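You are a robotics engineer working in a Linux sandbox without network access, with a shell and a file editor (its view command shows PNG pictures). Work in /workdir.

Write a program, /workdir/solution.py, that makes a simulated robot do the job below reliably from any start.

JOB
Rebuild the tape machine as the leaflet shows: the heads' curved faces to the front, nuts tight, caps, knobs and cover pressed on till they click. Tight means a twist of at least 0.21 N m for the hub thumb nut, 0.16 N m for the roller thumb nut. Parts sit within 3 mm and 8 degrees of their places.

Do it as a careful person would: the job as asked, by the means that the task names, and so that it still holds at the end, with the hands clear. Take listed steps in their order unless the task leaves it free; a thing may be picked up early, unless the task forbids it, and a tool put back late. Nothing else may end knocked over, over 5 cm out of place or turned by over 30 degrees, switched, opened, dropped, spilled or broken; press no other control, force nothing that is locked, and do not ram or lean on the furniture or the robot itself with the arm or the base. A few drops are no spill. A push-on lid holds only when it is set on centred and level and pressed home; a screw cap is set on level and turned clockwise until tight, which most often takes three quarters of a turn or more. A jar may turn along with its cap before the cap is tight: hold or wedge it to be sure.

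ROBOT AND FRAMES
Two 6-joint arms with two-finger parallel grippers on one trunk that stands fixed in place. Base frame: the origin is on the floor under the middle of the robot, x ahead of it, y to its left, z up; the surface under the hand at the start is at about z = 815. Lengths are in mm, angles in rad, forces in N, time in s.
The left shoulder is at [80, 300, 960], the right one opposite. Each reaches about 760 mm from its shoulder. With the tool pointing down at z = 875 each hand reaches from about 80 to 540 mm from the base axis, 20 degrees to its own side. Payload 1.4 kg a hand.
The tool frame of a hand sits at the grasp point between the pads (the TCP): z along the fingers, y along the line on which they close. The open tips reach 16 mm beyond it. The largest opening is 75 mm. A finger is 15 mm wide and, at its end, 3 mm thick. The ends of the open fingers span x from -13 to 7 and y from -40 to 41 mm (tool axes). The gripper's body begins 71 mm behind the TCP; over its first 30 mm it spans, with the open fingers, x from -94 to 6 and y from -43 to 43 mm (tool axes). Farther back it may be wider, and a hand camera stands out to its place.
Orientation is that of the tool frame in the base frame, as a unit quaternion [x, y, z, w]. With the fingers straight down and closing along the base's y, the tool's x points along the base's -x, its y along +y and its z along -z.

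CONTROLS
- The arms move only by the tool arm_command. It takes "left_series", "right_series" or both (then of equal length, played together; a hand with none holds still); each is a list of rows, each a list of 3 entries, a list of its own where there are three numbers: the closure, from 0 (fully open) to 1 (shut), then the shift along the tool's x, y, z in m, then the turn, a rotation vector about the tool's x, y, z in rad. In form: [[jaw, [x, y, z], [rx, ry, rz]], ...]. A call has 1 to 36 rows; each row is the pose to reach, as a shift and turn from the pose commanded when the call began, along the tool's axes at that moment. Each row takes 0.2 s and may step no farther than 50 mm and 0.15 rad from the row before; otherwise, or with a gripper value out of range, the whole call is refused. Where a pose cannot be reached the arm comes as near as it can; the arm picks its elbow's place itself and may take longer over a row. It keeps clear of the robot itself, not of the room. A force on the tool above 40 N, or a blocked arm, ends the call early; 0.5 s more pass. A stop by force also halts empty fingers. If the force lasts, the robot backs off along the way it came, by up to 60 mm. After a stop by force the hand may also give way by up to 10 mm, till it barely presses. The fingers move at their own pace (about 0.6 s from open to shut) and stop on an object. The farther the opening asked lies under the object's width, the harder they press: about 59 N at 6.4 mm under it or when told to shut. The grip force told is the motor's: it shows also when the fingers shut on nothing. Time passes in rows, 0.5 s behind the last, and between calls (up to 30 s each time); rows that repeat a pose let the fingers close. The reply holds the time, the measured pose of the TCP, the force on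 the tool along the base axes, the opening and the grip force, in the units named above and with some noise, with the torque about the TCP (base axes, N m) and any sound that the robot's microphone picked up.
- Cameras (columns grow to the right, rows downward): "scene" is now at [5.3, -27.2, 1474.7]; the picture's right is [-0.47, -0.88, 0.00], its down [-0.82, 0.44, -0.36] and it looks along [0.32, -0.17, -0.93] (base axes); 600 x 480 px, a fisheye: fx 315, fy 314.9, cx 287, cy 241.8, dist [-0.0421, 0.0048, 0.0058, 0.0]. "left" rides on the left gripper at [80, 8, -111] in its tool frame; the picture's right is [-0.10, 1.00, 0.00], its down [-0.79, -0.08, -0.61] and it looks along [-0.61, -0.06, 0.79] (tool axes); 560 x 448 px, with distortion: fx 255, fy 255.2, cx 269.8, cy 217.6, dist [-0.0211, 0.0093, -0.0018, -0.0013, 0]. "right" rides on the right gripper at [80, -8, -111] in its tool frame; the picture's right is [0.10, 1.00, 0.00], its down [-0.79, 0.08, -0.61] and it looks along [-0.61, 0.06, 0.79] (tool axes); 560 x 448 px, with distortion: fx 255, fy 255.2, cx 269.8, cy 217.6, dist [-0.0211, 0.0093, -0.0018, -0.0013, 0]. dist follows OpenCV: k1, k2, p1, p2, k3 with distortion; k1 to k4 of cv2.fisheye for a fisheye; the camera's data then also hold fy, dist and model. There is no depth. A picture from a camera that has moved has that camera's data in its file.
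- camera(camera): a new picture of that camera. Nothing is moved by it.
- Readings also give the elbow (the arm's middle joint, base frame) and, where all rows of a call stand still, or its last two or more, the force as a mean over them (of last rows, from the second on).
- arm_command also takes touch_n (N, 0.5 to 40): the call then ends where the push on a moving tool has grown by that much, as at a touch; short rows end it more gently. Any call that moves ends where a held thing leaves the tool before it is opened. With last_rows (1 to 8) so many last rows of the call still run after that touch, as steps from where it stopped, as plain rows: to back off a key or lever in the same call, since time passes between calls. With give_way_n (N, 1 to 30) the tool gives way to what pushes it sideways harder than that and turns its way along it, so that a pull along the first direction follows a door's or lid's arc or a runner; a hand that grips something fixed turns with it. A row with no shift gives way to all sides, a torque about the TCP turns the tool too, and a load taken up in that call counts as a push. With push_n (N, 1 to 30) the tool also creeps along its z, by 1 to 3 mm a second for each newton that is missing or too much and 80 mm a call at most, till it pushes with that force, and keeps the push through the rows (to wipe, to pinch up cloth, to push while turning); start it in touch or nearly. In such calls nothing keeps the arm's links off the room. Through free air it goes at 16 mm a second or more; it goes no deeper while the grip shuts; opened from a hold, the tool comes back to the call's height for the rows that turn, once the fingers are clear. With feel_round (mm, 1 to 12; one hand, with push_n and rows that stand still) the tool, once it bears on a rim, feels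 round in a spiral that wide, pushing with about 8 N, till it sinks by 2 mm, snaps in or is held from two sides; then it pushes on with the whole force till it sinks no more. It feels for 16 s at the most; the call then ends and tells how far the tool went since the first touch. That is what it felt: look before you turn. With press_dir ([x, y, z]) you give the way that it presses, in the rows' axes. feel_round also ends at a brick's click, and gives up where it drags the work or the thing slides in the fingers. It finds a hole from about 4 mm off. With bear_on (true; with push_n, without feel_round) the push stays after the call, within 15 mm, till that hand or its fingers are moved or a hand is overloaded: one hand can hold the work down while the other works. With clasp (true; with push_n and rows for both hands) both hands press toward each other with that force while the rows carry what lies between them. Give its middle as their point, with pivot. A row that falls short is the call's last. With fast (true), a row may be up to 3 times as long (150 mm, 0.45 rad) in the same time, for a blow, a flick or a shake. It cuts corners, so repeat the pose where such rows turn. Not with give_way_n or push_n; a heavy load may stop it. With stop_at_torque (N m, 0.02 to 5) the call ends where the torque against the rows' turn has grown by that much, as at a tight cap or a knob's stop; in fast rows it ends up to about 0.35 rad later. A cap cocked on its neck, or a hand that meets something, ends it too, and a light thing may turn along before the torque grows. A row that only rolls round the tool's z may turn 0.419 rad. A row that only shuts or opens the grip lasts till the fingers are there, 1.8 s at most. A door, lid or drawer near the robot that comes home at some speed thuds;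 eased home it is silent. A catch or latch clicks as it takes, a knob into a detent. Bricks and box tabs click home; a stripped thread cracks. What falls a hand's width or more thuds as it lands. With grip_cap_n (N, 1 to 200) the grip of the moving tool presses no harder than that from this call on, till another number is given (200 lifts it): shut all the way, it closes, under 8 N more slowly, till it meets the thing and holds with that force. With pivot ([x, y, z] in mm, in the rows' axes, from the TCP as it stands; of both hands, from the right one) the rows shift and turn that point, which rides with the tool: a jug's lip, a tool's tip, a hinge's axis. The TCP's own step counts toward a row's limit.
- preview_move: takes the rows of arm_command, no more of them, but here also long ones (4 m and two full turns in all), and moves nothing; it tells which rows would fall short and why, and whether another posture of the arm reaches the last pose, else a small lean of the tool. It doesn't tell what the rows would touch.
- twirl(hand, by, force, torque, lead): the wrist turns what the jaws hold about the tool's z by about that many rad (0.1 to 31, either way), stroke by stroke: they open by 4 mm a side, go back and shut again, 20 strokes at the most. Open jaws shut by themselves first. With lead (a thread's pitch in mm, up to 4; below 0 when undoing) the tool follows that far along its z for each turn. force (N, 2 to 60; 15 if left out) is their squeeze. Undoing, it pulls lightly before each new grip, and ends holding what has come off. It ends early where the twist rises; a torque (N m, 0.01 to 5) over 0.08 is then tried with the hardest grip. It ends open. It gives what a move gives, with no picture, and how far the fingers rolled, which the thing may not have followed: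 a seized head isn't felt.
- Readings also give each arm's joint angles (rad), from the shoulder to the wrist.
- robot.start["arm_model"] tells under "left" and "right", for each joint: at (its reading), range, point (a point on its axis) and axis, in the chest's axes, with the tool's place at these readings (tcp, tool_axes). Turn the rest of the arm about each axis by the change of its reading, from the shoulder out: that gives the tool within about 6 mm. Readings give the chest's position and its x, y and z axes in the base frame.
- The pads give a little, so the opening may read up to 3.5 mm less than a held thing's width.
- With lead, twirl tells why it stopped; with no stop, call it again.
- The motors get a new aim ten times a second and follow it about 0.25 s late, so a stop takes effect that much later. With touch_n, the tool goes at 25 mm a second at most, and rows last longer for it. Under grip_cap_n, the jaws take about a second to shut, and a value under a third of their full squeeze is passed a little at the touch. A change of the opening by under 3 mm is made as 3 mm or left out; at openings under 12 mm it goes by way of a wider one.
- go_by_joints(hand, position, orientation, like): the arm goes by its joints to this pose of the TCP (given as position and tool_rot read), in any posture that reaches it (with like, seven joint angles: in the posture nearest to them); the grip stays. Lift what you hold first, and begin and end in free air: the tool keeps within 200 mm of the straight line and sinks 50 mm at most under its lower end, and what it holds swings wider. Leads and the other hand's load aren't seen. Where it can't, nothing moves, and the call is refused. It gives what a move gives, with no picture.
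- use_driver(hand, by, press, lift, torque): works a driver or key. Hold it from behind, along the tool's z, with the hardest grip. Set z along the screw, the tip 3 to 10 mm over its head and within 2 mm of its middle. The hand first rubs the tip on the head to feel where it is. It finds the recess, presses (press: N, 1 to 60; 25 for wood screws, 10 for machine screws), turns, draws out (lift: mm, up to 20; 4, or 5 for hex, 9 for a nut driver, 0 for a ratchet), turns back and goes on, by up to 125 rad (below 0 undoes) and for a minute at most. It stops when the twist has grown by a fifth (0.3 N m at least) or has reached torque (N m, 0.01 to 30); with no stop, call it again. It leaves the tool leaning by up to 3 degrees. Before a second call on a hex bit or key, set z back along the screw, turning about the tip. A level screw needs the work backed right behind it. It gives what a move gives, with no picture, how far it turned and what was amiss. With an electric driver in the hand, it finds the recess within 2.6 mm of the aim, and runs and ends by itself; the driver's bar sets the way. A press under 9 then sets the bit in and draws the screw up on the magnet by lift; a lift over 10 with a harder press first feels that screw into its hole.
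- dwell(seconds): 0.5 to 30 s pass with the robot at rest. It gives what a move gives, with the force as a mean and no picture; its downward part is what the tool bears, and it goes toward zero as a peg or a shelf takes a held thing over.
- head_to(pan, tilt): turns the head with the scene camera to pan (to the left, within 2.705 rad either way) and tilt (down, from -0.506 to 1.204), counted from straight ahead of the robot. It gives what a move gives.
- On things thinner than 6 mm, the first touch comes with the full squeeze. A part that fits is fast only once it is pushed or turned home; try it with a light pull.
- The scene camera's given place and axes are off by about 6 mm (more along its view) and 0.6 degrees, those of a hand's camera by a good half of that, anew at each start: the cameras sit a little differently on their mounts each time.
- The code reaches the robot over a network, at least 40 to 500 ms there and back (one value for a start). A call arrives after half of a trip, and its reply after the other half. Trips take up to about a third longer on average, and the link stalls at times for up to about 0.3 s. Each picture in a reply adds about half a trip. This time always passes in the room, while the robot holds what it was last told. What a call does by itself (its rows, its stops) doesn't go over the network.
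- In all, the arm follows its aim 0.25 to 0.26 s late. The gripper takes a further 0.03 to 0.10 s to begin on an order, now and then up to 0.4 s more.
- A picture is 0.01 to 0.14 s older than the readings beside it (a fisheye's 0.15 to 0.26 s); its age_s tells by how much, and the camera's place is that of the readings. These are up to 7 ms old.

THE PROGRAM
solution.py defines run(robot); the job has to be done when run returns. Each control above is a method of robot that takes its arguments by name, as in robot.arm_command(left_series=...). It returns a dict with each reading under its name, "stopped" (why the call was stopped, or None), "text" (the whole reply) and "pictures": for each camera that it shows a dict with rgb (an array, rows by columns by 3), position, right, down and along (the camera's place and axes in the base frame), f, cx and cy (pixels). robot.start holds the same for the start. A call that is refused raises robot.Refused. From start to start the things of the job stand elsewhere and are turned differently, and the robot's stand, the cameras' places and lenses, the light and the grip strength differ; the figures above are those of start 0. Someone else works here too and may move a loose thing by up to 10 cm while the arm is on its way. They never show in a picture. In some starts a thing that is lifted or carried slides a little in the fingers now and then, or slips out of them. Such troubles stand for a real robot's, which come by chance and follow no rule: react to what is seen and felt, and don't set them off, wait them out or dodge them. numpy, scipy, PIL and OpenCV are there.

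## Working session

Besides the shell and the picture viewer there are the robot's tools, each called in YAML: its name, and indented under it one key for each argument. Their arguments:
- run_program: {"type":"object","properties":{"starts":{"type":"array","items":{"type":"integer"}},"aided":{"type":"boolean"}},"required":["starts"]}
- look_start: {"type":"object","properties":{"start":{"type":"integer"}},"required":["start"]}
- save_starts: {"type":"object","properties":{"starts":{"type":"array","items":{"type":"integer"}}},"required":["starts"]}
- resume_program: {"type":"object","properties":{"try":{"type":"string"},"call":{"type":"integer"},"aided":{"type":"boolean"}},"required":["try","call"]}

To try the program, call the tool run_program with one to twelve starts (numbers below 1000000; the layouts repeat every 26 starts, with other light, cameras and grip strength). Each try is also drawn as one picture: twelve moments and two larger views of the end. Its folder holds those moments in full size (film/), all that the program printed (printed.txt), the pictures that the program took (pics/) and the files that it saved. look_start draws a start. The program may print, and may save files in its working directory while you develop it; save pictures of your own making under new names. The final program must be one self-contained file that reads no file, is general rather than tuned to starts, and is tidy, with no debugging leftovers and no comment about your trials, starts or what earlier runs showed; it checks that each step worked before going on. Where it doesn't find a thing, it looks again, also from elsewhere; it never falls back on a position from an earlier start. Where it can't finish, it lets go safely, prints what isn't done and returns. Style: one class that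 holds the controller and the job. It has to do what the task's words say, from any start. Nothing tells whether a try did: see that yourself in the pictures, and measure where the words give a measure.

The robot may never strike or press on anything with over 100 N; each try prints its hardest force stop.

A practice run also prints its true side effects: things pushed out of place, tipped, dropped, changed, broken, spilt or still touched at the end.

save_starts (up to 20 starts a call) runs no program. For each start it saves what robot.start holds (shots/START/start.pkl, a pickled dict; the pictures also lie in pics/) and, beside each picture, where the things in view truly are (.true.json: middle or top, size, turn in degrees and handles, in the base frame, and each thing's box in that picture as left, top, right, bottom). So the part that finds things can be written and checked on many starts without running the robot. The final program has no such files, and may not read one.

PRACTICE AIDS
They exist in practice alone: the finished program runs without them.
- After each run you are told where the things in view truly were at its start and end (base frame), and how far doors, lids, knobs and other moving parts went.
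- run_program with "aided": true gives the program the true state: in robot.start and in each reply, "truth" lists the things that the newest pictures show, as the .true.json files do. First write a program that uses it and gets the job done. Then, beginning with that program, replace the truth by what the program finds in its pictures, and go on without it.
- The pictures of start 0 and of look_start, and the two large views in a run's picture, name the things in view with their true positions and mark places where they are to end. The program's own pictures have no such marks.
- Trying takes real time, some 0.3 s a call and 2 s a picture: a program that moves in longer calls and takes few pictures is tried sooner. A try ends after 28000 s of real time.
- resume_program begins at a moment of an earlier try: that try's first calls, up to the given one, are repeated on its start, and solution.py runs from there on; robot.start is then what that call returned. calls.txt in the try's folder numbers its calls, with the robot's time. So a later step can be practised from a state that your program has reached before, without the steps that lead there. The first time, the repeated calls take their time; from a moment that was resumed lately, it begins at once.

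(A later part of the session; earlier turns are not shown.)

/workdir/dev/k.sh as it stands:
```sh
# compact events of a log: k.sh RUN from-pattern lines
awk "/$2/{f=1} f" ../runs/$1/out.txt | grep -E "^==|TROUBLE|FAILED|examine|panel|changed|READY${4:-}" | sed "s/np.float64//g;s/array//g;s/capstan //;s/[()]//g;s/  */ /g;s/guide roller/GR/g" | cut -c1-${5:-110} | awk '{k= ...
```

run_program:
  starts: [1049,1075,1101,1042,1046,1059,1065,1063,1051,1050]
  aided: true

```text
start 1049: the program ran to its end; ended at 1972 s after 710 calls; force stops 0; side effects: none; picture: runs/053_start1049/film.png
truly, at the start (base frame, mm): reel table middle [492.0, 503.0, 747.0], turned -26.0 degrees; hub adaptor middle [635.0, 248.0, 753.0], turned 143.0 degrees; hub adaptor middle [419.0, -561.0, 753.0], turned 176.0 degrees; guide roller middle [729.0, -244.0, 750.0], turned 28.0 degrees; record head middle [379.0, 218.0, 751.0], turned -71.0 degrees; playback head middle [446.0, 206.0, 751.0], turned -69.0 degrees; capstan sleeve middle [367.0, 136.0, 752.0], turned -43.0 degrees; pinch roller middle [581.0, -488.0, 750.0], turned -163.0 degrees; hub thumb nut middle [433.0, 273.0, 748.0], turned 122.0 degrees; level knob middle [385.0, 363.0, 750.0], turned -148.0 degrees; hub thumb nut middle [471.0, -271.0, 748.0], turned 29.0 degrees; roller cap middle [539.0, -350.0, 747.0], turned 90.0 degrees; level knob middle [461.0, -408.0, 750.0], turned -70.0 degrees; head cover middle [397.0, -384.0, 757.0], turned -90.0 degrees; roller thumb nut middle [485.0, -341.0, 748.0], turned -20.0 degrees; tape machine deck rewind key middle [399.0, -73.0, 785.0], slid to -0.0 (shut 0.0, open 2.0)
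truly, at the end (base frame, mm): reel table middle [580.0, 87.0, 822.0], turned -71.0 degrees; hub adaptor middle [580.0, 87.0, 842.0], turned 129.0 degrees; guide roller middle [480.0, 127.0, 825.0], turned -112.0 degrees; reel table middle [580.0, -143.0, 822.0], turned 79.0 degrees; hub adaptor middle [580.0, -143.0, 842.0], turned -128.0 degrees; guide roller middle [480.0, -183.0, 825.0], turned 49.0 degrees; capstan sleeve middle [497.0, -116.0, 827.0], turned -36.0 degrees; pinch roller middle [459.0, -122.0, 825.0], turned -126.0 degrees; hub thumb nut middle [580.0, 87.0, 863.0], turned 97.0 degrees; roller cap middle [480.0, 127.0, 843.0], turned 165.0 degrees; level knob middle [427.0, 97.0, 827.0], turned 174.0 degrees; hub thumb nut middle [580.0, -143.0, 863.0], turned -30.0 degrees; roller cap middle [480.0, -183.0, 843.0], turned 113.0 degrees; level knob middle [427.0, 42.0, 827.0], turned -56.0 degrees; head cover middle [485.0, -28.0, 832.0], turned -90.0 degrees; roller thumb nut middle [459.0, -122.0, 843.0], turned 10.0 degrees
truly, parts that move: tape machine deck rewind key slides from 0 (shut) to 2 (open) mm: -0 at the start, -0 to -0 on the way, -0 at the end; tape machine deck record key slides from 0 (shut) to 2 (open) mm: -0 at the start, -0 to -0 on the way, -0 at the end; tape machine deck play key slides from 0 (shut) to 2 (open) mm: -0 at the start, -0 to -0 on the way, -0 at the end

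start 1075: the program ran to its end; ended at 1748 s after 629 calls; force stops 0; side effects: none; picture: runs/053_start1075/film.png
truly, at the start (base frame, mm): reel table middle [492.0, 503.0, 747.0], turned -26.0 degrees; hub adaptor middle [635.0, 248.0, 753.0], turned 143.0 degrees; hub adaptor middle [419.0, -561.0, 753.0], turned 176.0 degrees; guide roller middle [729.0, -244.0, 750.0], turned 28.0 degrees; erase head middle [533.0, 321.0, 751.0], turned 77.0 degrees; record head middle [379.0, 218.0, 751.0], turned -71.0 degrees; playback head middle [446.0, 206.0, 751.0], turned -69.0 degrees; capstan sleeve middle [367.0, 136.0, 752.0], turned -43.0 degrees; pinch roller middle [581.0, -488.0, 750.0], turned -163.0 degrees; hub thumb nut middle [433.0, 273.0, 748.0], turned 122.0 degrees; roller cap middle [633.0, 372.0, 747.0], turned -165.0 degrees; level knob middle [385.0, 363.0, 750.0], turned -148.0 degrees; hub thumb nut middle [471.0, -271.0, 748.0], turned 29.0 degrees; roller cap middle [539.0, -350.0, 747.0], turned 90.0 degrees; level knob middle [461.0, -408.0, 750.0], turned -70.0 degrees; head cover middle [397.0, -384.0, 757.0], turned -90.0 degrees
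truly, at the end (base frame, mm): reel table middle [580.0, 87.0, 822.0], turned -71.0 degrees; hub adaptor middle [580.0, 87.0, 842.0], turned 128.0 degrees; guide roller middle [480.0, 126.0, 825.0], turned -164.0 degrees; reel table middle [579.0, -143.0, 822.0], turned 107.0 degrees; hub adaptor middle [580.0, -143.0, 842.0], turned -131.0 degrees; guide roller middle [480.0, -183.0, 825.0], turned 42.0 degrees; erase head middle [483.0, 6.0, 831.0], turned -90.0 degrees; capstan sleeve middle [497.0, -116.0, 827.0], turned -20.0 degrees; pinch roller middle [459.0, -122.0, 825.0], turned -126.0 degrees; hub thumb nut middle [580.0, 87.0, 863.0], turned 92.0 degrees; roller cap middle [480.0, 127.0, 843.0], turned 166.0 degrees; level knob middle [427.0, 97.0, 827.0], turned 174.0 degrees; hub thumb nut middle [580.0, -143.0, 863.0], turned -28.0 degrees; roller cap middle [480.0, -183.0, 843.0], turned 114.0 degrees; level knob middle [427.0, 42.0, 827.0], turned -10.0 degrees; head cover middle [485.0, -28.0, 832.0], turned -90.0 degrees
truly, parts that move: tape machine deck rewind key slides from 0 (shut) to 2 (open) mm: -0 at the start, -0 to -0 on the way, -0 at the end; tape machine deck play key slides from 0 (shut) to 2 (open) mm: -0 at the start, -0 to -0 on the way, -0 at the end

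start 1101: the program ran to its end; ended at 1792 s after 642 calls; force stops 0; side effects: none; picture: runs/053_start1101/film.png
truly, at the start (base frame, mm): reel table middle [492.0, 503.0, 747.0], turned -26.0 degrees; hub adaptor middle [635.0, 248.0, 753.0], turned 143.0 degrees; hub adaptor middle [419.0, -561.0, 753.0], turned 176.0 degrees; guide roller middle [729.0, -244.0, 750.0], turned 28.0 degrees; erase head middle [533.0, 321.0, 751.0], turned 77.0 degrees; record head middle [379.0, 218.0, 751.0], turned -71.0 degrees; playback head middle [446.0, 206.0, 751.0], turned -69.0 degrees; capstan sleeve middle [367.0, 136.0, 752.0], turned -43.0 degrees; pinch roller middle [581.0, -488.0, 750.0], turned -163.0 degrees; hub thumb nut middle [433.0, 273.0, 748.0], turned 122.0 degrees; roller cap middle [633.0, 372.0, 747.0], turned -165.0 degrees; level knob middle [385.0, 363.0, 750.0], turned -148.0 degrees; hub thumb nut middle [471.0, -271.0, 748.0], turned 29.0 degrees; roller cap middle [539.0, -350.0, 747.0], turned 90.0 degrees; level knob middle [461.0, -408.0, 750.0], turned -70.0 degrees; head cover middle [397.0, -384.0, 757.0], turned -90.0 degrees
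truly, at the end (base frame, mm): reel table middle [580.0, 87.0, 822.0], turned -71.0 degrees; hub adaptor middle [580.0, 87.0, 842.0], turned 129.0 degrees; guide roller middle [480.0, 127.0, 825.0], turned -156.0 degrees; reel table middle [580.0, -143.0, 822.0], turned 94.0 degrees; hub adaptor middle [580.0, -143.0, 842.0], turned -131.0 degrees; guide roller middle [480.0, -183.0, 825.0], turned 64.0 degrees; capstan sleeve middle [497.0, -116.0, 827.0], turned -40.0 degrees; pinch roller middle [459.0, -122.0, 825.0], turned -125.0 degrees; hub thumb nut middle [580.0, 87.0, 863.0], turned 100.0 degrees; roller cap middle [480.0, 127.0, 843.0], turned 167.0 degrees; level knob middle [427.0, 97.0, 827.0], turned 174.0 degrees; hub thumb nut middle [580.0, -143.0, 863.0], turned -24.0 degrees; roller cap middle [480.0, -183.0, 843.0], turned 114.0 degrees; level knob middle [427.0, 42.0, 827.0], turned -10.0 degrees; head cover middle [485.0, -28.0, 832.0], turned -91.0 degrees; roller thumb nut middle [459.0, -122.0, 843.0], turned 9.0 degrees
truly, parts that move: tape machine deck rewind key slides from 0 (shut) to 2 (open) mm: -0 at the start, -0 to -0 on the way, -0 at the end

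start 1042: the program ran to its end; ended at 2601 s after 1002 calls; force stops 0; side effects: none; picture: runs/053_start1042/film.png
truly, at the start (base frame, mm): reel table middle [512.0, -80.0, 747.0], turned 25.0 degrees; hub adaptor middle [409.0, 302.0, 753.0], turned 154.0 degrees; guide roller middle [184.0, 133.0, 750.0], turned 154.0 degrees; reel table middle [513.0, -222.0, 747.0], turned 64.0 degrees; hub adaptor middle [439.0, -400.0, 753.0], turned 98.0 degrees; guide roller middle [520.0, -556.0, 750.0], turned 4.0 degrees; erase head middle [206.0, 190.0, 751.0], turned -122.0 degrees; record head middle [261.0, 203.0, 751.0], turned -64.0 degrees; playback head middle [294.0, 93.0, 751.0], turned -122.0 degrees; capstan sleeve middle [169.0, 14.0, 752.0], turned -9.0 degrees; hub thumb nut middle [415.0, 149.0, 748.0], turned -79.0 degrees; roller cap middle [281.0, 298.0, 747.0], turned -102.0 degrees; level knob middle [193.0, 236.0, 750.0], turned 103.0 degrees; hub thumb nut middle [296.0, -446.0, 748.0], turned -86.0 degrees; roller cap middle [381.0, -536.0, 747.0], turned -86.0 degrees; level knob middle [375.0, -396.0, 750.0], turned -98.0 degrees
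truly, at the end (base frame, mm): reel table middle [512.0, -80.0, 747.0], turned 25.0 degrees; hub adaptor middle [409.0, 302.0, 753.0], turned 154.0 degrees; guide roller middle [280.0, 27.0, 825.0], turned 176.0 degrees; reel table middle [380.0, -243.0, 822.0], turned 64.0 degrees; hub adaptor middle [439.0, -400.0, 753.0], turned 98.0 degrees; guide roller middle [280.0, -283.0, 825.0], turned 42.0 degrees; playback head middle [283.0, -162.0, 831.0], turned -91.0 degrees; capstan sleeve middle [297.0, -216.0, 827.0], turned -158.0 degrees; pinch roller middle [259.0, -222.0, 825.0], turned 69.0 degrees; hub thumb nut middle [415.0, 149.0, 748.0], turned -79.0 degrees; roller cap middle [280.0, 27.0, 843.0], turned -156.0 degrees; level knob middle [193.0, 236.0, 750.0], turned 103.0 degrees; hub thumb nut middle [296.0, -446.0, 748.0], turned -86.0 degrees; roller cap middle [280.0, -283.0, 843.0], turned -41.0 degrees; level knob middle [375.0, -396.0, 750.0], turned -98.0 degrees; head cover middle [285.0, -128.0, 832.0], turned 90.0 degrees

start 1046: the program ran to its end; ended at 1538 s after 572 calls; force stops 0; side effects: none; picture: runs/053_start1046/film.png
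truly, at the start (base frame, mm): reel table middle [382.0, 550.0, 747.0], turned 102.0 degrees; hub adaptor middle [491.0, 333.0, 753.0], turned 11.0 degrees; guide roller middle [473.0, 419.0, 750.0], turned 137.0 degrees; reel table middle [227.0, -393.0, 747.0], turned -157.0 degrees; hub adaptor middle [582.0, -369.0, 753.0], turned -22.0 degrees; guide roller middle [562.0, -289.0, 750.0], turned 170.0 degrees; erase head middle [252.0, 345.0, 751.0], turned -102.0 degrees; record head middle [222.0, 195.0, 751.0], turned -98.0 degrees; playback head middle [250.0, 265.0, 751.0], turned -75.0 degrees; capstan sleeve middle [528.0, 270.0, 752.0], turned 118.0 degrees; hub thumb nut middle [337.0, 254.0, 748.0], turned -69.0 degrees; roller cap middle [419.0, 325.0, 747.0], turned 8.0 degrees; level knob middle [288.0, 422.0, 750.0], turned -66.0 degrees; hub thumb nut middle [288.0, -238.0, 748.0], turned -2.0 degrees; roller cap middle [301.0, -339.0, 747.0], turned -101.0 degrees; level knob middle [371.0, -313.0, 750.0], turned 39.0 degrees
truly, at the end (base frame, mm): reel table middle [430.0, 137.0, 822.0], turned 35.0 degrees; hub adaptor middle [430.0, 137.0, 842.0], turned -15.0 degrees; guide roller middle [330.0, 177.0, 825.0], turned 92.0 degrees; reel table middle [430.0, -93.0, 822.0], turned 179.0 degrees; hub adaptor middle [430.0, -93.0, 842.0], turned 15.0 degrees; guide roller middle [330.0, -133.0, 825.0], turned -163.0 degrees; erase head middle [332.0, 56.0, 831.0], turned -91.0 degrees; pinch roller middle [309.0, -72.0, 825.0], turned 20.0 degrees; hub thumb nut middle [430.0, 137.0, 863.0], turned 148.0 degrees; roller cap middle [330.0, 177.0, 843.0], turned -21.0 degrees; level knob middle [277.0, 147.0, 827.0], turned -134.0 degrees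; hub thumb nut middle [430.0, -93.0, 863.0], turned 20.0 degrees; roller cap middle [330.0, -133.0, 843.0], turned -64.0 degrees; level knob middle [277.0, 92.0, 827.0], turned 98.0 degrees; head cover middle [335.0, 22.0, 832.0], turned -90.0 degrees; roller thumb nut middle [309.0, -72.0, 843.0], turned -65.0 degrees

start 1059: the program ran to its end; ended at 1462 s after 556 calls; force stops 0; side effects: none; picture: runs/053_start1059/film.png
truly, at the start (base frame, mm): reel table middle [648.0, 383.0, 747.0], turned -49.0 degrees; hub adaptor middle [492.0, 577.0, 753.0], turned 0.0 degrees; guide roller middle [417.0, 688.0, 750.0], turned 16.0 degrees; reel table middle [655.0, 70.0, 747.0], turned 64.0 degrees; hub adaptor middle [315.0, 98.0, 753.0], turned -153.0 degrees; guide roller middle [334.0, -174.0, 750.0], turned 141.0 degrees; erase head middle [422.0, 534.0, 751.0], turned -116.0 degrees; record head middle [319.0, 529.0, 751.0], turned -75.0 degrees; playback head middle [348.0, 461.0, 751.0], turned 159.0 degrees; capstan sleeve middle [304.0, 617.0, 752.0], turned 147.0 degrees; hub thumb nut middle [570.0, 461.0, 748.0], turned -115.0 degrees; roller cap middle [583.0, 543.0, 747.0], turned -125.0 degrees; level knob middle [364.0, 581.0, 750.0], turned -71.0 degrees; hub thumb nut middle [584.0, -75.0, 748.0], turned -125.0 degrees; roller cap middle [570.0, -147.0, 747.0], turned -53.0 degrees; level knob middle [430.0, -175.0, 750.0], turned -92.0 degrees
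truly, at the end (base frame, mm): reel table middle [530.0, 337.0, 822.0], turned -64.0 degrees; hub adaptor middle [530.0, 337.0, 842.0], turned -30.0 degrees; guide roller middle [430.0, 377.0, 825.0], turned -22.0 degrees; reel table middle [530.0, 107.0, 822.0], turned 101.0 degrees; hub adaptor middle [530.0, 107.0, 842.0], turned -176.0 degrees; guide roller middle [430.0, 67.0, 825.0], turned 164.0 degrees; capstan sleeve middle [447.0, 134.0, 827.0], turned 72.0 degrees; pinch roller middle [409.0, 128.0, 825.0], turned 36.0 degrees; hub thumb nut middle [530.0, 337.0, 863.0], turned 13.0 degrees; roller cap middle [430.0, 377.0, 843.0], turned -140.0 degrees; level knob middle [377.0, 347.0, 827.0], turned -100.0 degrees; hub thumb nut middle [530.0, 107.0, 863.0], turned -132.0 degrees; roller cap middle [430.0, 67.0, 843.0], turned -25.0 degrees; level knob middle [377.0, 292.0, 827.0], turned -46.0 degrees; head cover middle [435.0, 222.0, 832.0], turned -90.0 degrees; roller thumb nut middle [409.0, 128.0, 843.0], turned -66.0 degrees
truly, parts that move: tape machine deck rewind key slides from 0 (shut) to 2 (open) mm: -0 at the start, -0 to -0 on the way, -0 at the end; tape machine deck record key slides from 0 (shut) to 2 (open) mm: -0 at the start, -0 to -0 on the way, -0 at the end

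start 1065: the program ran to its end; ended at 1796 s after 607 calls; force stops 0; side effects: none; picture: runs/053_start1065/film.png
truly, at the start (base frame, mm): reel table middle [528.0, 603.0, 747.0], turned 18.0 degrees; hub adaptor middle [548.0, 348.0, 753.0], turned 19.0 degrees; guide roller middle [427.0, 414.0, 750.0], turned -126.0 degrees; reel table middle [544.0, -129.0, 747.0], turned -85.0 degrees; hub adaptor middle [601.0, -337.0, 753.0], turned 65.0 degrees; guide roller middle [380.0, -370.0, 750.0], turned -46.0 degrees; erase head middle [356.0, 489.0, 751.0], turned -57.0 degrees; record head middle [245.0, 438.0, 751.0], turned 150.0 degrees; playback head middle [415.0, 338.0, 751.0], turned -76.0 degrees; capstan sleeve middle [193.0, 264.0, 752.0], turned 79.0 degrees; pinch roller middle [233.0, 137.0, 750.0], turned -156.0 degrees; hub thumb nut middle [366.0, 375.0, 748.0], turned -107.0 degrees; roller cap middle [487.0, 485.0, 747.0], turned -92.0 degrees; level knob middle [425.0, 551.0, 750.0], turned -76.0 degrees; hub thumb nut middle [410.0, -179.0, 748.0], turned -105.0 degrees; roller cap middle [490.0, -263.0, 747.0], turned -49.0 degrees
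truly, at the end (base frame, mm): reel table middle [431.0, 237.0, 822.0], turned -26.0 degrees; hub adaptor middle [430.0, 237.0, 842.0], turned -24.0 degrees; guide roller middle [330.0, 277.0, 825.0], turned 137.0 degrees; reel table middle [430.0, 7.0, 822.0], turned -59.0 degrees; hub adaptor middle [430.0, 7.0, 842.0], turned 153.0 degrees; guide roller middle [330.0, -33.0, 825.0], turned 5.0 degrees; capstan sleeve middle [347.0, 34.0, 827.0], turned -51.0 degrees; pinch roller middle [309.0, 28.0, 825.0], turned -160.0 degrees; hub thumb nut middle [430.0, 237.0, 863.0], turned -159.0 degrees; roller cap middle [330.0, 277.0, 843.0], turned -121.0 degrees; level knob middle [277.0, 247.0, 827.0], turned -120.0 degrees; hub thumb nut middle [430.0, 7.0, 863.0], turned -90.0 degrees; roller cap middle [330.0, -33.0, 843.0], turned -12.0 degrees; level knob middle [277.0, 192.0, 827.0], turned -84.0 degrees; head cover middle [335.0, 122.0, 832.0], turned 90.0 degrees; roller thumb nut middle [309.0, 28.0, 843.0], turned 84.0 degrees

start 1063: the program ran to its end; ended at 1544 s after 581 calls; force stops 0; side effects: none; picture: runs/053_start1063/film.png
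truly, at the start (base frame, mm): reel table middle [364.0, 139.0, 747.0], turned 111.0 degrees; hub adaptor middle [372.0, 255.0, 753.0], turned -168.0 degrees; guide roller middle [796.0, 403.0, 750.0], turned -179.0 degrees; reel table middle [711.0, 91.0, 747.0], turned 130.0 degrees; hub adaptor middle [385.0, -363.0, 753.0], turned -63.0 degrees; guide roller middle [549.0, -385.0, 750.0], turned -14.0 degrees; erase head middle [359.0, 395.0, 751.0], turned -86.0 degrees; record head middle [374.0, 346.0, 751.0], turned -106.0 degrees; playback head middle [466.0, 358.0, 751.0], turned -71.0 degrees; capstan sleeve middle [441.0, 280.0, 752.0], turned -172.0 degrees; pinch roller middle [709.0, -417.0, 750.0], turned 149.0 degrees; hub thumb nut middle [545.0, 390.0, 748.0], turned -63.0 degrees; roller cap middle [609.0, 349.0, 747.0], turned -154.0 degrees; level knob middle [422.0, 469.0, 750.0], turned -15.0 degrees; hub thumb nut middle [634.0, -197.0, 748.0], turned -118.0 degrees; level knob middle [556.0, -242.0, 750.0], turned -84.0 degrees
truly, at the end (base frame, mm): reel table middle [580.0, -43.0, 822.0], turned 119.0 degrees; hub adaptor middle [580.0, 187.0, 842.0], turned -174.0 degrees; guide roller middle [480.0, 227.0, 825.0], turned 152.0 degrees; reel table middle [581.0, 187.0, 822.0], turned 114.0 degrees; hub adaptor middle [580.0, -43.0, 842.0], turned -33.0 degrees; guide roller middle [480.0, -83.0, 825.0], turned 16.0 degrees; capstan sleeve middle [497.0, -16.0, 827.0], turned -179.0 degrees; pinch roller middle [459.0, -22.0, 825.0], turned 179.0 degrees; hub thumb nut middle [580.0, 187.0, 863.0], turned -105.0 degrees; roller cap middle [480.0, 227.0, 843.0], turned -170.0 degrees; level knob middle [427.0, 197.0, 827.0],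 turned -52.0 degrees; hub thumb nut middle [580.0, -43.0, 863.0], turned -114.0 degrees; roller cap middle [480.0, -83.0, 843.0], turned 39.0 degrees; level knob middle [427.0, 142.0, 827.0], turned -39.0 degrees; head cover middle [485.0, 72.0, 832.0], turned -90.0 degrees; roller thumb nut middle [459.0, -22.0, 843.0], turned 42.0 degrees

start 1051: the program ran to its end; ended at 1477 s after 545 calls; force stops 1, the hardest at 40 N; side effects: none; picture: runs/053_start1051/film.png
truly, at the start (base frame, mm): reel table middle [609.0, 82.0, 747.0], turned -127.0 degrees; hub adaptor middle [507.0, 495.0, 753.0], turned 86.0 degrees; guide roller middle [615.0, 236.0, 750.0], turned 136.0 degrees; reel table middle [565.0, -336.0, 747.0], turned -137.0 degrees; hub adaptor middle [525.0, -466.0, 753.0], turned 99.0 degrees; guide roller middle [394.0, -468.0, 750.0], turned 0.0 degrees; erase head middle [305.0, 238.0, 751.0], turned -79.0 degrees; record head middle [394.0, 335.0, 751.0], turned -41.0 degrees; playback head middle [238.0, 250.0, 751.0], turned -89.0 degrees; capstan sleeve middle [329.0, 380.0, 752.0], turned 131.0 degrees; hub thumb nut middle [360.0, 253.0, 748.0], turned -102.0 degrees; roller cap middle [517.0, 382.0, 747.0], turned -116.0 degrees; level knob middle [349.0, 302.0, 750.0], turned -85.0 degrees; hub thumb nut middle [420.0, -243.0, 748.0], turned -75.0 degrees; roller cap middle [377.0, -383.0, 747.0], turned 165.0 degrees; level knob middle [424.0, -311.0, 750.0], turned 104.0 degrees
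truly, at the end (base frame, mm): reel table middle [481.0, 137.0, 822.0], turned -145.0 degrees; hub adaptor middle [481.0, 137.0, 842.0], turned -71.0 degrees; guide roller middle [380.0, 177.0, 825.0], turned 119.0 degrees; reel table middle [480.0, -93.0, 822.0], turned -109.0 degrees; hub adaptor middle [480.0, -93.0, 842.0], turned 112.0 degrees; guide roller middle [380.0, -133.0, 825.0], turned 51.0 degrees; capstan sleeve middle [397.0, -66.0, 827.0], turned 97.0 degrees; pinch roller middle [359.0, -72.0, 825.0], turned 177.0 degrees; hub thumb nut middle [480.0, 137.0, 863.0], turned -97.0 degrees; roller cap middle [380.0, 177.0, 843.0], turned -146.0 degrees; level knob middle [327.0, 147.0, 827.0], turned -111.0 degrees; hub thumb nut middle [480.0, -93.0, 863.0], turned -67.0 degrees; roller cap middle [380.0, -133.0, 843.0], turned -158.0 degrees; level knob middle [327.0, 92.0, 827.0], turned 160.0 degrees; head cover middle [385.0, 22.0, 832.0], turned 90.0 degrees; roller thumb nut middle [359.0, -72.0, 843.0], turned 8.0 degrees

start 1050: the program ran to its end; ended at 1549 s after 509 calls; force stops 0; side effects: none; picture: runs/053_start1050/film.png
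truly, at the start (base frame, mm): reel table middle [476.0, 362.0, 747.0], turned 176.0 degrees; hub adaptor middle [502.0, 479.0, 753.0], turned 61.0 degrees; guide roller middle [320.0, 586.0, 750.0], turned -69.0 degrees; reel table middle [516.0, -294.0, 747.0], turned 92.0 degrees; hub adaptor middle [486.0, -182.0, 753.0], turned -170.0 degrees; guide roller middle [230.0, 61.0, 750.0], turned -57.0 degrees; erase head middle [299.0, 423.0, 751.0], turned -89.0 degrees; record head middle [230.0, 379.0, 751.0], turned -96.0 degrees; playback head middle [284.0, 353.0, 751.0], turned -56.0 degrees; capstan sleeve middle [374.0, 300.0, 752.0], turned -120.0 degrees; pinch roller middle [324.0, -402.0, 750.0], turned 70.0 degrees; hub thumb nut middle [331.0, 291.0, 748.0], turned -93.0 degrees; roller cap middle [413.0, 492.0, 747.0], turned 66.0 degrees; level knob middle [235.0, 459.0, 750.0], turned 169.0 degrees; hub thumb nut middle [370.0, -154.0, 748.0], turned -104.0 degrees; roller cap middle [476.0, -354.0, 747.0], turned -87.0 degrees
truly, at the end (base frame, mm): reel table middle [430.0, 187.0, 822.0], turned 168.0 degrees; hub adaptor middle [430.0, 187.0, 842.0], turned 24.0 degrees; guide roller middle [330.0, 227.0, 825.0], turned -135.0 degrees; reel table middle [430.0, -43.0, 822.0], turned 130.0 degrees; hub adaptor middle [430.0, -43.0, 842.0], turned -94.0 degrees; guide roller middle [330.0, -83.0, 825.0], turned -11.0 degrees; capstan sleeve middle [347.0, -16.0, 827.0], turned 180.0 degrees; pinch roller middle [309.0, -22.0, 825.0], turned 137.0 degrees; hub thumb nut middle [430.0, 187.0, 863.0], turned -127.0 degrees; roller cap middle [330.0, 227.0, 843.0], turned 21.0 degrees; level knob middle [277.0, 197.0, 827.0], turned 93.0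 degrees; hub thumb nut middle [430.0, -43.0, 863.0], turned 70.0 degrees; roller cap middle [330.0, -83.0, 843.0], turned -33.0 degrees; level knob middle [277.0, 142.0, 827.0], turned 51.0 degrees; head cover middle [335.0, 72.0, 832.0], turned -90.0 degrees; roller thumb nut middle [309.0, -22.0, 843.0], turned 9.0 degrees
```

```bash
cd /workdir/dev; for s in 1049 1075 1101 1042 1046 1059 1065 1063 1051 1050; do echo "$s: $(grep -c TROUBLE ../runs/053_start$s/out.txt) $(grep -E 'TROUBLE|FAILED' ../runs/053_start$s/out.txt | cut -c1-90 | sed 's/  TROUBLE//' | head -4 | tr '\n' '|')"; done; ./k.sh 053_start1042 "==" 75 "|now" 130
```

```text
1049: 2  175.3 the head cover did not come down behind the reel table| 1094.1 the fingers did not come down round the head cover|
1075: 2  151.7 the head cover did not come down behind the reel table| 332.0 the head cover did not come down behind the reel table|
1101: 1  146.5 the head cover did not come down behind the reel table|
1042: 10  632.0 what the fingers met is not as wide as the capstan sleeve| 810.7 what the fingers met is not as wide as the capstan sleeve| 981.0 the fingers did not come down round the capstan sleeve| 1013.2 what the fingers met is not as wide as the capstan sleeve|
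1046: 0 
1059: 0 
1065: 1  573.8 the capstan sleeve did not go onto its post|
1063: 0 
1051: 1  1002.1 stopped in row 4 (right hand): the force on the tool passed its limit at |
1050: 0 
== aside level knob 91.4 30 [-145. 260.] 'left', 1.8, 2.9, [ 0., 360., -75.]
== push sleeve 127.2 33 [-156. 142.] 'right', -1.25, False, [0., 1.], 135.0, 19, 1.3, [-0. , 0.12, 0.99]
== rake right 127.2 33 [-140. -358. -75.] 0.38312237669833515
== push sleeve 165.3 41 [-156. 142.] 'right', -1.25, False, [0., 1.], 135.0, 29, 1.3, [-0. , 0.12, 0.99]
== regrip head cover right 165.3 41 -1 0.95 0.32 0.0 [ 90. 150. 0.] 0.9374906854739822
== push sleeve 187.7 49 [-156. 142.] 'right', -1.25, True, [0., 1.], 135.0, 47, 2.1, [-0., 0., 1.]
 now True sleeve [-58. 326.] T[-98. -50. 0.] 0
== regrip head cover right 235.3 66 -1.0 0.32 0.98 0.0 [ 90. 150. 0.] 0.9856090303777176
READY 262.8 2 MISS sleeve[-155 142]; MISS head cover[-141 -349]; EXTRA head cover[ -81 -339]; EXTRA level knob[-126 362]; EXTRA ca
== erase head 262.8 78 [-119. 318.] True 'right', 2.3, 2.5, 'pitch', -0.3, ''
== record head 296.6 92 [-64. 332.] True 'left', 0.1, 0.2, 'pitch', 0.2, ''
== playback head 329.7 106 [-17. 213.] False 'left', 5.1, 6.1, 'pitch', 0.7, ''
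 changed playback head [-30. 221.]
== playback head 355.0 108 [-30. 221.] False 'left', 2.4, 3.0, 'pitch', -0.3, ''
== playback head 396.7 118 [ 2. 89.] True 'right', 0.1, 0.2, 'pitch', 0.2, ''
== pinch roller 427.4 132 [ -52. -510.] True 'right', 0.2, 1.0, 'pitch', 0.0, ''
 examine 200 True sleeve [-1 0 0] [-45. 36. 30.] -1.5 54 84 T[-111. 240. -105.] 0
 examine 202 True sleeve [-1 0 0] [-41. 34. 30.] 1.6 78 79 T[-115. 242. -105.] 0
 examine 204 True sleeve [-1 0 0] [-46. 38. 30.] 0.0 59 81 T[-110. 238. -105.] 0
 panel sleeve [-46. 38. 30.] 0.79
== sleeve [-1 0 0] 611.4 205 [-46. 38.] True 'right', 0.3, 0.3, 'pitch', 0.0, ''
 TROUBLE 632.0 what the fingers met is not as wide as the sleeve
 examine 271 True sleeve [-1 0 0] [-48. 33. 30.] -0.0 56 80 
 examine 273 True sleeve [-1 0 0] [-48. 33. 30.] -0.0 36 82 
 panel sleeve [-48. 33. 30.] 0.58
== sleeve [-1 0 0] 785.5 276 [-48. 33.] True 'left', 0.2, 0.2, 'pitch', 0.1, ''
 TROUBLE 810.7 what the fingers met is not as wide as the sleeve
 examine 350 True sleeve [-1 0 0] [-47. 39. 30.] 0.5 54 79 
 examine 352 True sleeve [-1 0 0] [-42. 35. 30.] 1.6 48 65 
 panel sleeve [-42. 35. 30.] 0.74
== sleeve [-1 0 0] 972.3 355 [-42. 35.] True 'left', 0.1, 0.1, 'pitch', 0.1, ''
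 TROUBLE 981.0 the fingers did not come down round the sleeve
== sleeve [-1 0 0] 982.6 362 [-40. 48.] True 'right', 0.1, 0.1, 'pitch', -0.1, ''
 TROUBLE 1013.2 what the fingers met is not as wide as the sleeve
 examine 431 True sleeve [-1 0 0] [-43. 34. 30.] -1.6 74 79 T[-113. 242. -105.] 0
 examine 433 True sleeve [-1 0 0] [-43. 34. 30.] -1.6 56 80 
 examine 435 True sleeve [-1 0 0] [-43. 34. 30.] -1.6 47 66 
 panel sleeve [-43. 34. 30.] 0.82
== sleeve [-1 0 0] 1168.0 436 [-43. 34.] True 'left', 0.3, 0.3, 'pitch', 0.5, ''
 TROUBLE 1199.1 what the fingers met is not as wide as the sleeve
 examine 505 True sleeve [-1 0 0] [-37. 34. 30.] -1.6 67 79 T[-119. 242. -105.] 0
 examine 507 True sleeve [-1 0 0] [-37. 34. 30.] -1.6 31 48 T[-119. 242. -105.] 0
 examine 509 True sleeve [-1 0 0] [-38. 34. 30.] 1.6 69 79 T[-118. 242. -105.] 0
 panel sleeve [-38. 34. 30.] 0.85
== sleeve [-1 0 0] 1364.5 510 [-38. 34.] True 'right', 0.6, 0.6, 'pitch', 0.5, ''
 TROUBLE 1389.8 what the fingers met is not as wide as the sleeve
 examine 581 True sleeve [-1 0 0] [-36. 27. 30.] 0.0 61 79 
 examine 583 True sleeve [-1 0 0] [-38. 38. 30.] -1.6 60 81 T[-118. 238. -105.] 0
 examine 585 True sleeve [-1 0 0] [-38. 38. 30.] -1.6 69 79 
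 panel sleeve [-38. 38. 30.] 0.81
== sleeve [-1 0 0] 1552.4 586 [-38. 38.] True 'left', 1.1, 1.1, 'pitch', 0.9, ''
 changed sleeve [-38. 38.]
 examine 645 True sleeve [-1 0 0] [-48. 41. 30.] 0.5 47 74 T[-108. 235. -105.] 0
 examine 647 True sleeve [-1 0 0] [-48. 37. 30.] -1.7 46 79 T[-108. 239. -105.] 0
 examine 649 True sleeve [-1 0 0] [-49. 37. 30.] -1.7 61 79 T[-107. 239. -105.] 0
 panel sleeve [-49. 37. 30.] 0.68
== sleeve [-1 0 0] 1721.9 650 [-49. 37.] True 'right', 1.2, 1.2, 'pitch', 0.9, ''
 TROUBLE 1753.5 what the fingers met is not as wide as the sleeve
 examine 721 True sleeve [-1 0 0] [-43. 39. 30.] -1.6 67 80 T[-113. 237. -105.] 0
 examine 723 True sleeve [-1 0 0] [-43. 40. 30.] -1.6 54 82 T[-113. 236. -105.] 0
 panel sleeve [-43. 40. 30.] 0.75
== sleeve [-1 0 0] 1910.6 726 [-43. 40.] True 'left', 2.1, 2.1, 'pitch', 1.0, ''
 TROUBLE 1948.8 the fingers did not come down round the sleeve
== sleeve [-1 0 0] 1950.4 743 [-32. 41.] True 'left', 2.3, 2.3, 'pitch', 0.1, ''
 changed sleeve [-16. 50.]
== sleeve [-1 0 0] 1956.7 747 [-16. 50.] True 'right', 2.0, 2.0, 'pitch', -0.4, ''
 TROUBLE 1991.2 the fingers did not come down round the sleeve
== sleeve [-1 0 0] 1992.8 764 [-29. 24.] True 'left', 3.4, 3.4, 'pitch', 0.3, ''
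 TROUBLE 2023.0 what the fingers met is not as wide as the sleeve
 examine 818 True sleeve [-1 0 0] [-161. 275. -75.] -2.5 33 47 T[5. 1. 0.] 0
 examine 820 False sleeve [-1 0 0] [-152. 280. -75.] 1.7 43 65 T[-4. -4. 0.] 0
 examine 823 True sleeve [0 0 1] [-157. 275. -75.] 0.0 37 48 T[1. 1. 0.] 0
== sleeve 2145.2 824 [-157. 275.] False 'left', 13.5, 14.5, 'pitch', -0.6, ''
== sleeve 2180.9 834 [ 41. 160.] True 'right', 0.1, 0.4, 'pitch', 0.0, ''
== roller thumb nut 2216.9 850 [ -82. -256.] True 'right', 1.3, 1.3, 'pitch', 0.1, ''
```

```bash
cd /workdir/dev; export OMP_NUM_THREADS=1; cat src/55_see.py
```

```text
    # ------------------------------------------------------------------------------------------- what is on the table

    @staticmethod
    def sought(part):
        """Whether a part is told by its colours.  Those on the machine, and those known to have fallen, go by their edges."""
        return part.in_hand is None and part.seat is None and part.pose[2, 3] < TABLE + 30 and (part.suspect or part.kind is part.kind.upright)

    def blockers(self, view):
        """All that may hide a loose part in a picture."""
        solids = [solid for solid in self.fixtures if solid[7] > TABLE] + [
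            solid for part in self.parts if part.in_hand is None and not self.sought(part) for solid in part_solids(part.kind, part.pose)]
        for arm in self.arms.values():
            joints = carried(arm.base, arm_frames(arm, arm.angles)[1])
            hand = carried(self.tool(arm), np.array([(-20, 0, -25), (-45, 0, -90), (60, 0, -115)], float))
            for x, y, z in np.vstack([*np.linspace(joints[:-1], joints[1:], 4), hand]):
                if np.linalg.norm((x, y, z) - view.pose[:3, 3]) > 220 or arm is not view.arm:
                    solids.append(block(x, y, 60, 60, z - 55, z + 55))
        return solids

    def observe(self, view):
        """Bring the list of things on the table up to date with a picture.  Returns those that it shows."""
        if not read_colours(view, self.table, self.blockers(view)):
            return []
        eye, reach, shown = view.pose[:3, 3], view.focal[0] * (4.0 if view.fisheye else 2.2), []
        ranges = np.linalg.norm(self.spots - eye, axis=1)
        clear = (sample(view.depth, project(view, self.spots + 10 * UP)) > ranges - 10) & (ranges < reach)
        self.sharpness = np.maximum(self.sharpness, clear * view.focal[0] / ranges)
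        self.surveyed |= self.sharpness > 0.25
        loose = [part for part in self.parts if self.sought(part)]
        fallen = [shape for kind in KINDS.values() if kind in self.lost and self.wanted(kind) for shape in FALLEN[kind]]
        for matches in find_parts(view, self.spots[ranges < reach], [*KINDS.values(), *fallen]):
            best = max(matches, key=lambda match: match.score)
            gaps = [apart(part, best) for part in loose]
            part = loose[np.argmin(gaps)] if min(gaps, default=1) < 1 else new_part(best.kind, best.pose, bool(self.lost))
            matches = matches if part.suspect else matches[:len(KINDS)]
            for match in matches:
                match.share = match.score > 0.3 * best.score and self.fit_standing(view, part, match.pose, (3, 3, 1, 0.15), match.kind).share
                match.worth = max(match.score / best.score, 0) + 1.5 * match.share
            matches.sort(key=lambda match: match.worth)
            known = part in self.parts and part.kind.upright is matches[-1].kind.upright
            place = best.pose[None, :3, 3] + 2 * UP
            if (matches[-1].share < (0.3 if known else 0.5) or part in shown or not self.on_table(place, 20)
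                    or distances(place, TABS) < min(best.kind.radius / 2, 7)):
                continue
            shown.append(part)
            if part not in self.parts:
                self.parts.append(part)
            distance = np.linalg.norm(best.pose[:3, 3] - eye)
            sharpness = best.shown / best.whole * view.focal[0] / distance
            by_kind = {match.kind.upright: match for match in matches}
            for kind, match in by_kind.items():
                part.votes[kind] = part.votes.get(kind, 0) + sharpness ** 3 * match.worth
            match = by_kind[max(by_kind, key=lambda kind: part.votes[kind] * (1 if self.wanted(kind) else 0.75))]
            sharpness *= (best.shown / best.whole) ** 2 * (1 if view.located or distance < 260 else 0.3)
            if sharpness > 0.6 * part.sharpness or match.kind.upright is not part.kind.upright:
                part.kind, part.pose, part.sharpness = match.kind, match.pose, max(sharpness, part.sharpness)
        for part in loose:
            distance = np.linalg.norm(part.pose[:3, 3] - eye)
            if part not in shown and view.focal[0] / distance > min(0.7, part.sharpness):
                spots = project(view, carried(part.pose, FACES[part.kind][:, :3]))
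                visible = sample(view.open.astype(np.float32), spots) > 0.9
                if (visible.mean() > 0.5 and sample(view.explained, spots)[visible].mean() > 0.8
                        and self.fit_standing(view, part, part.pose, (3, 3, 1, 0.15)).share < 0.65):
                    self.forget(part, lost=False)
        return shown

    def wanted(self, kind):
        """How many parts of a kind have still to be fitted."""
        return COUNTS[kind.name] - sum(part.kind is kind.upright and part.seated for part in self.parts)

    def forget(self, part, *frames, lost=True):
        """Give up a part's place; all round it, and round other poses, wants looking at again.  What is lost may have fallen."""
        if lost:
            self.lost.add(part.kind.upright)
        self.parts = [other for other in self.parts if other is not part]
        for frame in frames or [part.pose]:
            self.sharpness[np.linalg.norm((self.spots - frame[:3, 3])[:, :2], axis=1) < 150] = 0

    def mistrust(self, part):
        """Forget a part that is in the way or beyond reach, where more of its kind are known than there can be."""
        if len(self.loose_parts(part.kind.upright)) > self.wanted(part.kind) and not part.handled:
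            self.forget(part, lost=False)

    def survey_with_head(self):
        for arm in self.arms.values():
            self.park(arm)
        views = [self.look_with_head(np.arctan2(*self.deck[1::-1, 3]) / 2 + pan, 0.95) for pan in (-0.45, 0.45, 0)]
        for view in views:
            self.locate(view, np.diag([8] * 3 + [0.015] * 3) ** 2)
        if self.spots is None:
            readable = [view for view in views if read_colours(view, self.table, self.blockers(view))]
            self.table, solids = find_furnishings(readable, self.shelf)
            self.fixtures += solids
            spots = plan_grid((-400, -800), (500, 800), 4, TABLE).reshape(-1, 3)
            spots = spots[self.on_table(spots, 6) & (self.reaches(spots).min(0) < 800)]
            self.spots = spots[distances(spots + 10 * UP, self.fixtures, 8) > 4]
            self.sharpness, self.surveyed = np.zeros(len(self.spots)), np.zeros(len(self.spots), bool)
            self.bare_panel = panel_tones(views[-1])
        for view in views:
            self.observe(view)
        return views[-1]

    def search_panel(self, view, kind):
        """Look closely for a lost part where the panel has changed since the start and no known part stands."""
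        change = panel_tones(view) - self.bare_panel
        change = cv2.GaussianBlur(np.linalg.norm(change - np.median(change, (0, 1)), axis=-1), (0, 0), 2.5)
        known = outlines(view, [carried(part.pose, part_hull(part.kind)) for part in self.parts if part.in_hand is None], 3)
        change[sample(known, project(view, PANEL_GRID)) > 0] = 0
        while change.max() > 0.25 and len(self.loose_parts(kind)) < self.wanted(kind):
            near = np.linalg.norm(PANEL_GRID - PANEL_GRID.reshape(-1, 3)[np.argmax(change)], axis=-1) < 2 * kind.radius + 10
            self.confirm(new_part(kind, pose(np.average(PANEL_GRID[near], 0, change[near] ** 2) * (1, 1, 0)), True))
            change[near] = 0

    def search_tops(self, kind):
        """Look closely whether a lost part has come to rest on top of one that is fitted."""
        for base in [part for part in self.parts if part.seated]:
            top, half = raised(base.pose, base.kind.height), np.array(base.kind.box or [base.kind.radius] * 2)
            covered = distances(top[None, :3, 3] + 3 * UP, self.solids(without=base, fixed=False))[0] < 0
            if covered or half.min() < 11 or len(self.loose_parts(kind)) >= self.wanted(kind):
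                continue
            part = new_part(kind, top, True)
            view, places = self.look_at(part), carried(top, plan_grid(3 - half, half, 9, 0.0).reshape(-1, 3))
            fit = max((self.fit_standing(view, part, pose(place, axes), (4, 4, 1, 0.15), shape)
                       for shape, axes in attitudes(kind) for place in places), key=lambda fit: fit.merit)
            say('  top of',base.kind.name,view.call,view.located,fit.pose[:3,3].round(),fit.hits,fit.seen,round(fit.merit,2)) #DBG
            if fit.share > 0.6:
                self.confirm(new_part(kind, pose((*fit.pose[:2, 3], top[2, 3])), True))

    def confirm(self, part):
        """Take a part that may have fallen to a place into the list, if close pictures show it there."""
        self.parts.append(part)
        share = self.examine(part)
        say('  panel',part.kind.name,part.pose[:3,3].round(),round(share,2)) #DBG
        if share < 0.55:
            self.parts.remove(part)

    def in_doubt(self, part):
        return part.suspect and part.kind.upright in self.lost and part.seat is None

    def examine(self, part):
        """Tell from close pictures how a part lies that may have fallen.  Returns the share of its edges that shows."""
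        kind, guesses, rounds = part.kind.upright, attitudes(part.kind.upright), []
        for _ in range(3):
            view = self.look_at(part)
            if self.sought(part):
                self.observe(view)
            if part not in self.parts or part.kind.upright is not kind:
                return 0.0
            spreads, places = (4, 4, np.clip(view.doubt[2], 0.4, 3.0), 0.15), part.pose[:3, 3] + 6 * NEIGHBOURS
            rounds.append([max((self.fit_standing(view, part, pose(place, axes), spreads, shape) for place in places),
                               key=lambda fit: fit.merit) for shape, axes in guesses])
            best = np.argmax(np.sum([[fit.merit for fit in fits] for fits in rounds], 0) * [1 + 0.1 * (shape is kind) for shape, _ in guesses])
            fit = max((fits[best] for fits in rounds), key=lambda fit: fit.merit)
            part.kind, part.pose = guesses[best][0], pose((*fit.pose[:2, 3], part.pose[2, 3]), fit.pose[:3, :3])
            say('  examine',view.call,view.located,kind.name,part.kind.attitude[2,:3].round().astype(int),part.pose[:3,3].round(),heading_of(part.pose).round(1),rounds[-1][best].hits,rounds[-1][best].seen,self.check(part)) #DBG
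        part.suspect, part.sharpness = False, max(part.sharpness, 0.6)
        return np.mean(sorted(fits[best].share for fits in rounds)[1:])

    def on_table(self, points, margin):
        """Whether points lie a margin in from the table's edges; an edge that the shelf hides needs none."""
        x, y, yaw, deep, wide = self.table[:5]
        inside = ((deep, wide) - np.abs((points - (x, y, 0)) @ about(2, yaw))[..., :2]).min(-1)
        return inside > margin * (distances(points * (1, 1, 0), [self.shelf], 30) > 20)

    def viewpoints(self, arm):
        """Joint angles at which a hand stands in free air with its camera looking down."""
        if arm.viewpoints is None:
            swing, bend, rise, pitch, yaw, roll = np.random.default_rng(0).uniform(
                (-1.1, 0, 0.1, -0.5, -0.5, -1.95), (1.1, 1, 0.9, 1.1, 0.5, 1.95), (9000, 6)).T
            elbow = 0.45 + 1.7 * bend ** 2
            angles = vectors(swing, np.pi / 2 - rise - elbow / 2, elbow, rise - elbow / 2 - np.pi / 2 - pitch, yaw, roll)
            tools = true_tool(arm, angles)
            angles = angles[(joint_room(arm, angles) > 0.08) & (arm.side * carried(self.deck, tools[:, :3, 3])[:, 1] > -120)
                            & (tools[:, 2, 3] > 65) & (tools[:, 2, 3] < 330) & ((tools @ arm.mount)[:, 2, 2] < -0.35)]
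            arm.viewpoints = angles[self.clearance(arm, angles, FULL_OPENING, self.fixtures, most=40) > 22][:2500]
        return arm.viewpoints

    def look_for(self, points, wanted=0.0, arms=None):
        """Take the picture that adds most to the sharpness, in pixels per mm, with which points have been seen."""
        options = []
        for arm in arms or self.arms.values():
            angles, view, load = self.viewpoints(arm), arm.last_view, self.load_points(arm)
            opening = arm.opening if arm.load else FULL_OPENING
            cameras = self.camera_pose(arm, angles, arm.errors)
            eyes, lens = cameras[:, None, :3, 3], Record(**{**vars(view), "pose": np.eye(4)})
            lens.hidden = outlines(lens, [carried(inverse(arm.mount), body) for body in gripper_bodies(opening) + [load] * bool(arm.load)], 15)
            lens.hidden[:20] = lens.hidden[:, :20] = lens.hidden[:, -20:] = 1
            seen = in_sight(lens, carried(inverse(cameras), points)) & unblocked(points, eyes, self.walls(), 4)
            sharpness = np.minimum(view.focal[0] / np.linalg.norm(points - eyes, axis=-1), 1.2) * unit(eyes - points)[..., 2] ** 0.3
            gains = (seen * np.maximum(sharpness - wanted, 0)).sum(1)
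            gains *= 1 + 0.3 * in_sight(lens, carried(inverse(cameras), DECK_CORNERS)).mean(1) + 0.1 * (arm is self.working)
            best = np.argsort(-gains)[:300]
            best = best[np.argmax(self.clearance(arm, angles[best], opening, self.solids(), load, 20) > 15)]
            options.append((gains[best], arm, best))
        _, arm, index = max(options, key=lambda option: option[0])
        angles, arm.viewpoints = arm.viewpoints[index], np.delete(arm.viewpoints, index, 0)
        self.use(arm)
        self.travel(arm, true_tool(arm, angles), 0 if arm.load else FULL_OPENING)
        return self.look(arm)

    def survey_with_hands(self):
        """Look once at what has been seen worst."""
        urgent = np.flatnonzero(self.sharpness < 0.2)
        chosen = np.r_[urgent[::1 + len(urgent) // 250], np.arange(0, len(self.spots), 1 + len(self.spots) // 150)]
        self.observe(self.look_for(self.spots[chosen] + 12 * UP, self.sharpness[chosen]))

    def look_at(self, part, arm=None):
        return self.look_for(carried(part.pose, part_hull(part.kind)[::5] * (1, 1, 0.5) + part.kind.height / 2 * UP), arms=arm and [arm])

    def loose_parts(self, *kinds):
        """The parts of some kinds that are still to be fitted: first those that are or were in hand, then the best seen."""
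        return sorted((part for part in self.parts if part.kind.upright in kinds and not (part.seated or part.passed_over)),
                      key=lambda part: (part.in_hand is None, not part.handled, -part.sharpness))

    def take_stock(self, *kinds):
        """Look about till enough parts of these kinds are known.  Things of which there are too many are looked at first.

        A thing that was passed over counts again when a long search has turned up nothing better.
        """
        inspected = []
        for attempt in range(40):
            for part in self.parts:
                part.passed_over &= attempt < 26
            missing = [kind.name for kind in kinds if len(self.loose_parts(kind)) < self.wanted(kind)]
            if not missing:
                return
            say('  search',missing,attempt,(self.sharpness<0.2).sum()) #DBG
            doubtful = [part for part in self.loose_parts(*KINDS.values()) if part not in inspected and part.seat is None
                        and len(self.loose_parts(part.kind.upright)) > self.wanted(part.kind)]
            if attempt % 13 == (0 if len(kinds) == 1 else 12):
                if attempt:
                    self.sharpness *= 0.3
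                    self.lost.update(KINDS[name] for name in missing)
                view = self.survey_with_head()
                for kind in kinds:
                    if kind in self.lost:
                        self.search_panel(view, kind)
                    if kind in self.lost and attempt:
                        self.search_tops(kind)
            elif doubtful:
                inspected.append(min(doubtful, key=lambda part: part.sharpness))
                self.observe(self.look_at(inspected[-1]))
            else:
                self.survey_with_hands()
        if not all(self.loose_parts(kind) for kind in kinds):
            raise Trouble(f"no {missing[0]} was found")
```

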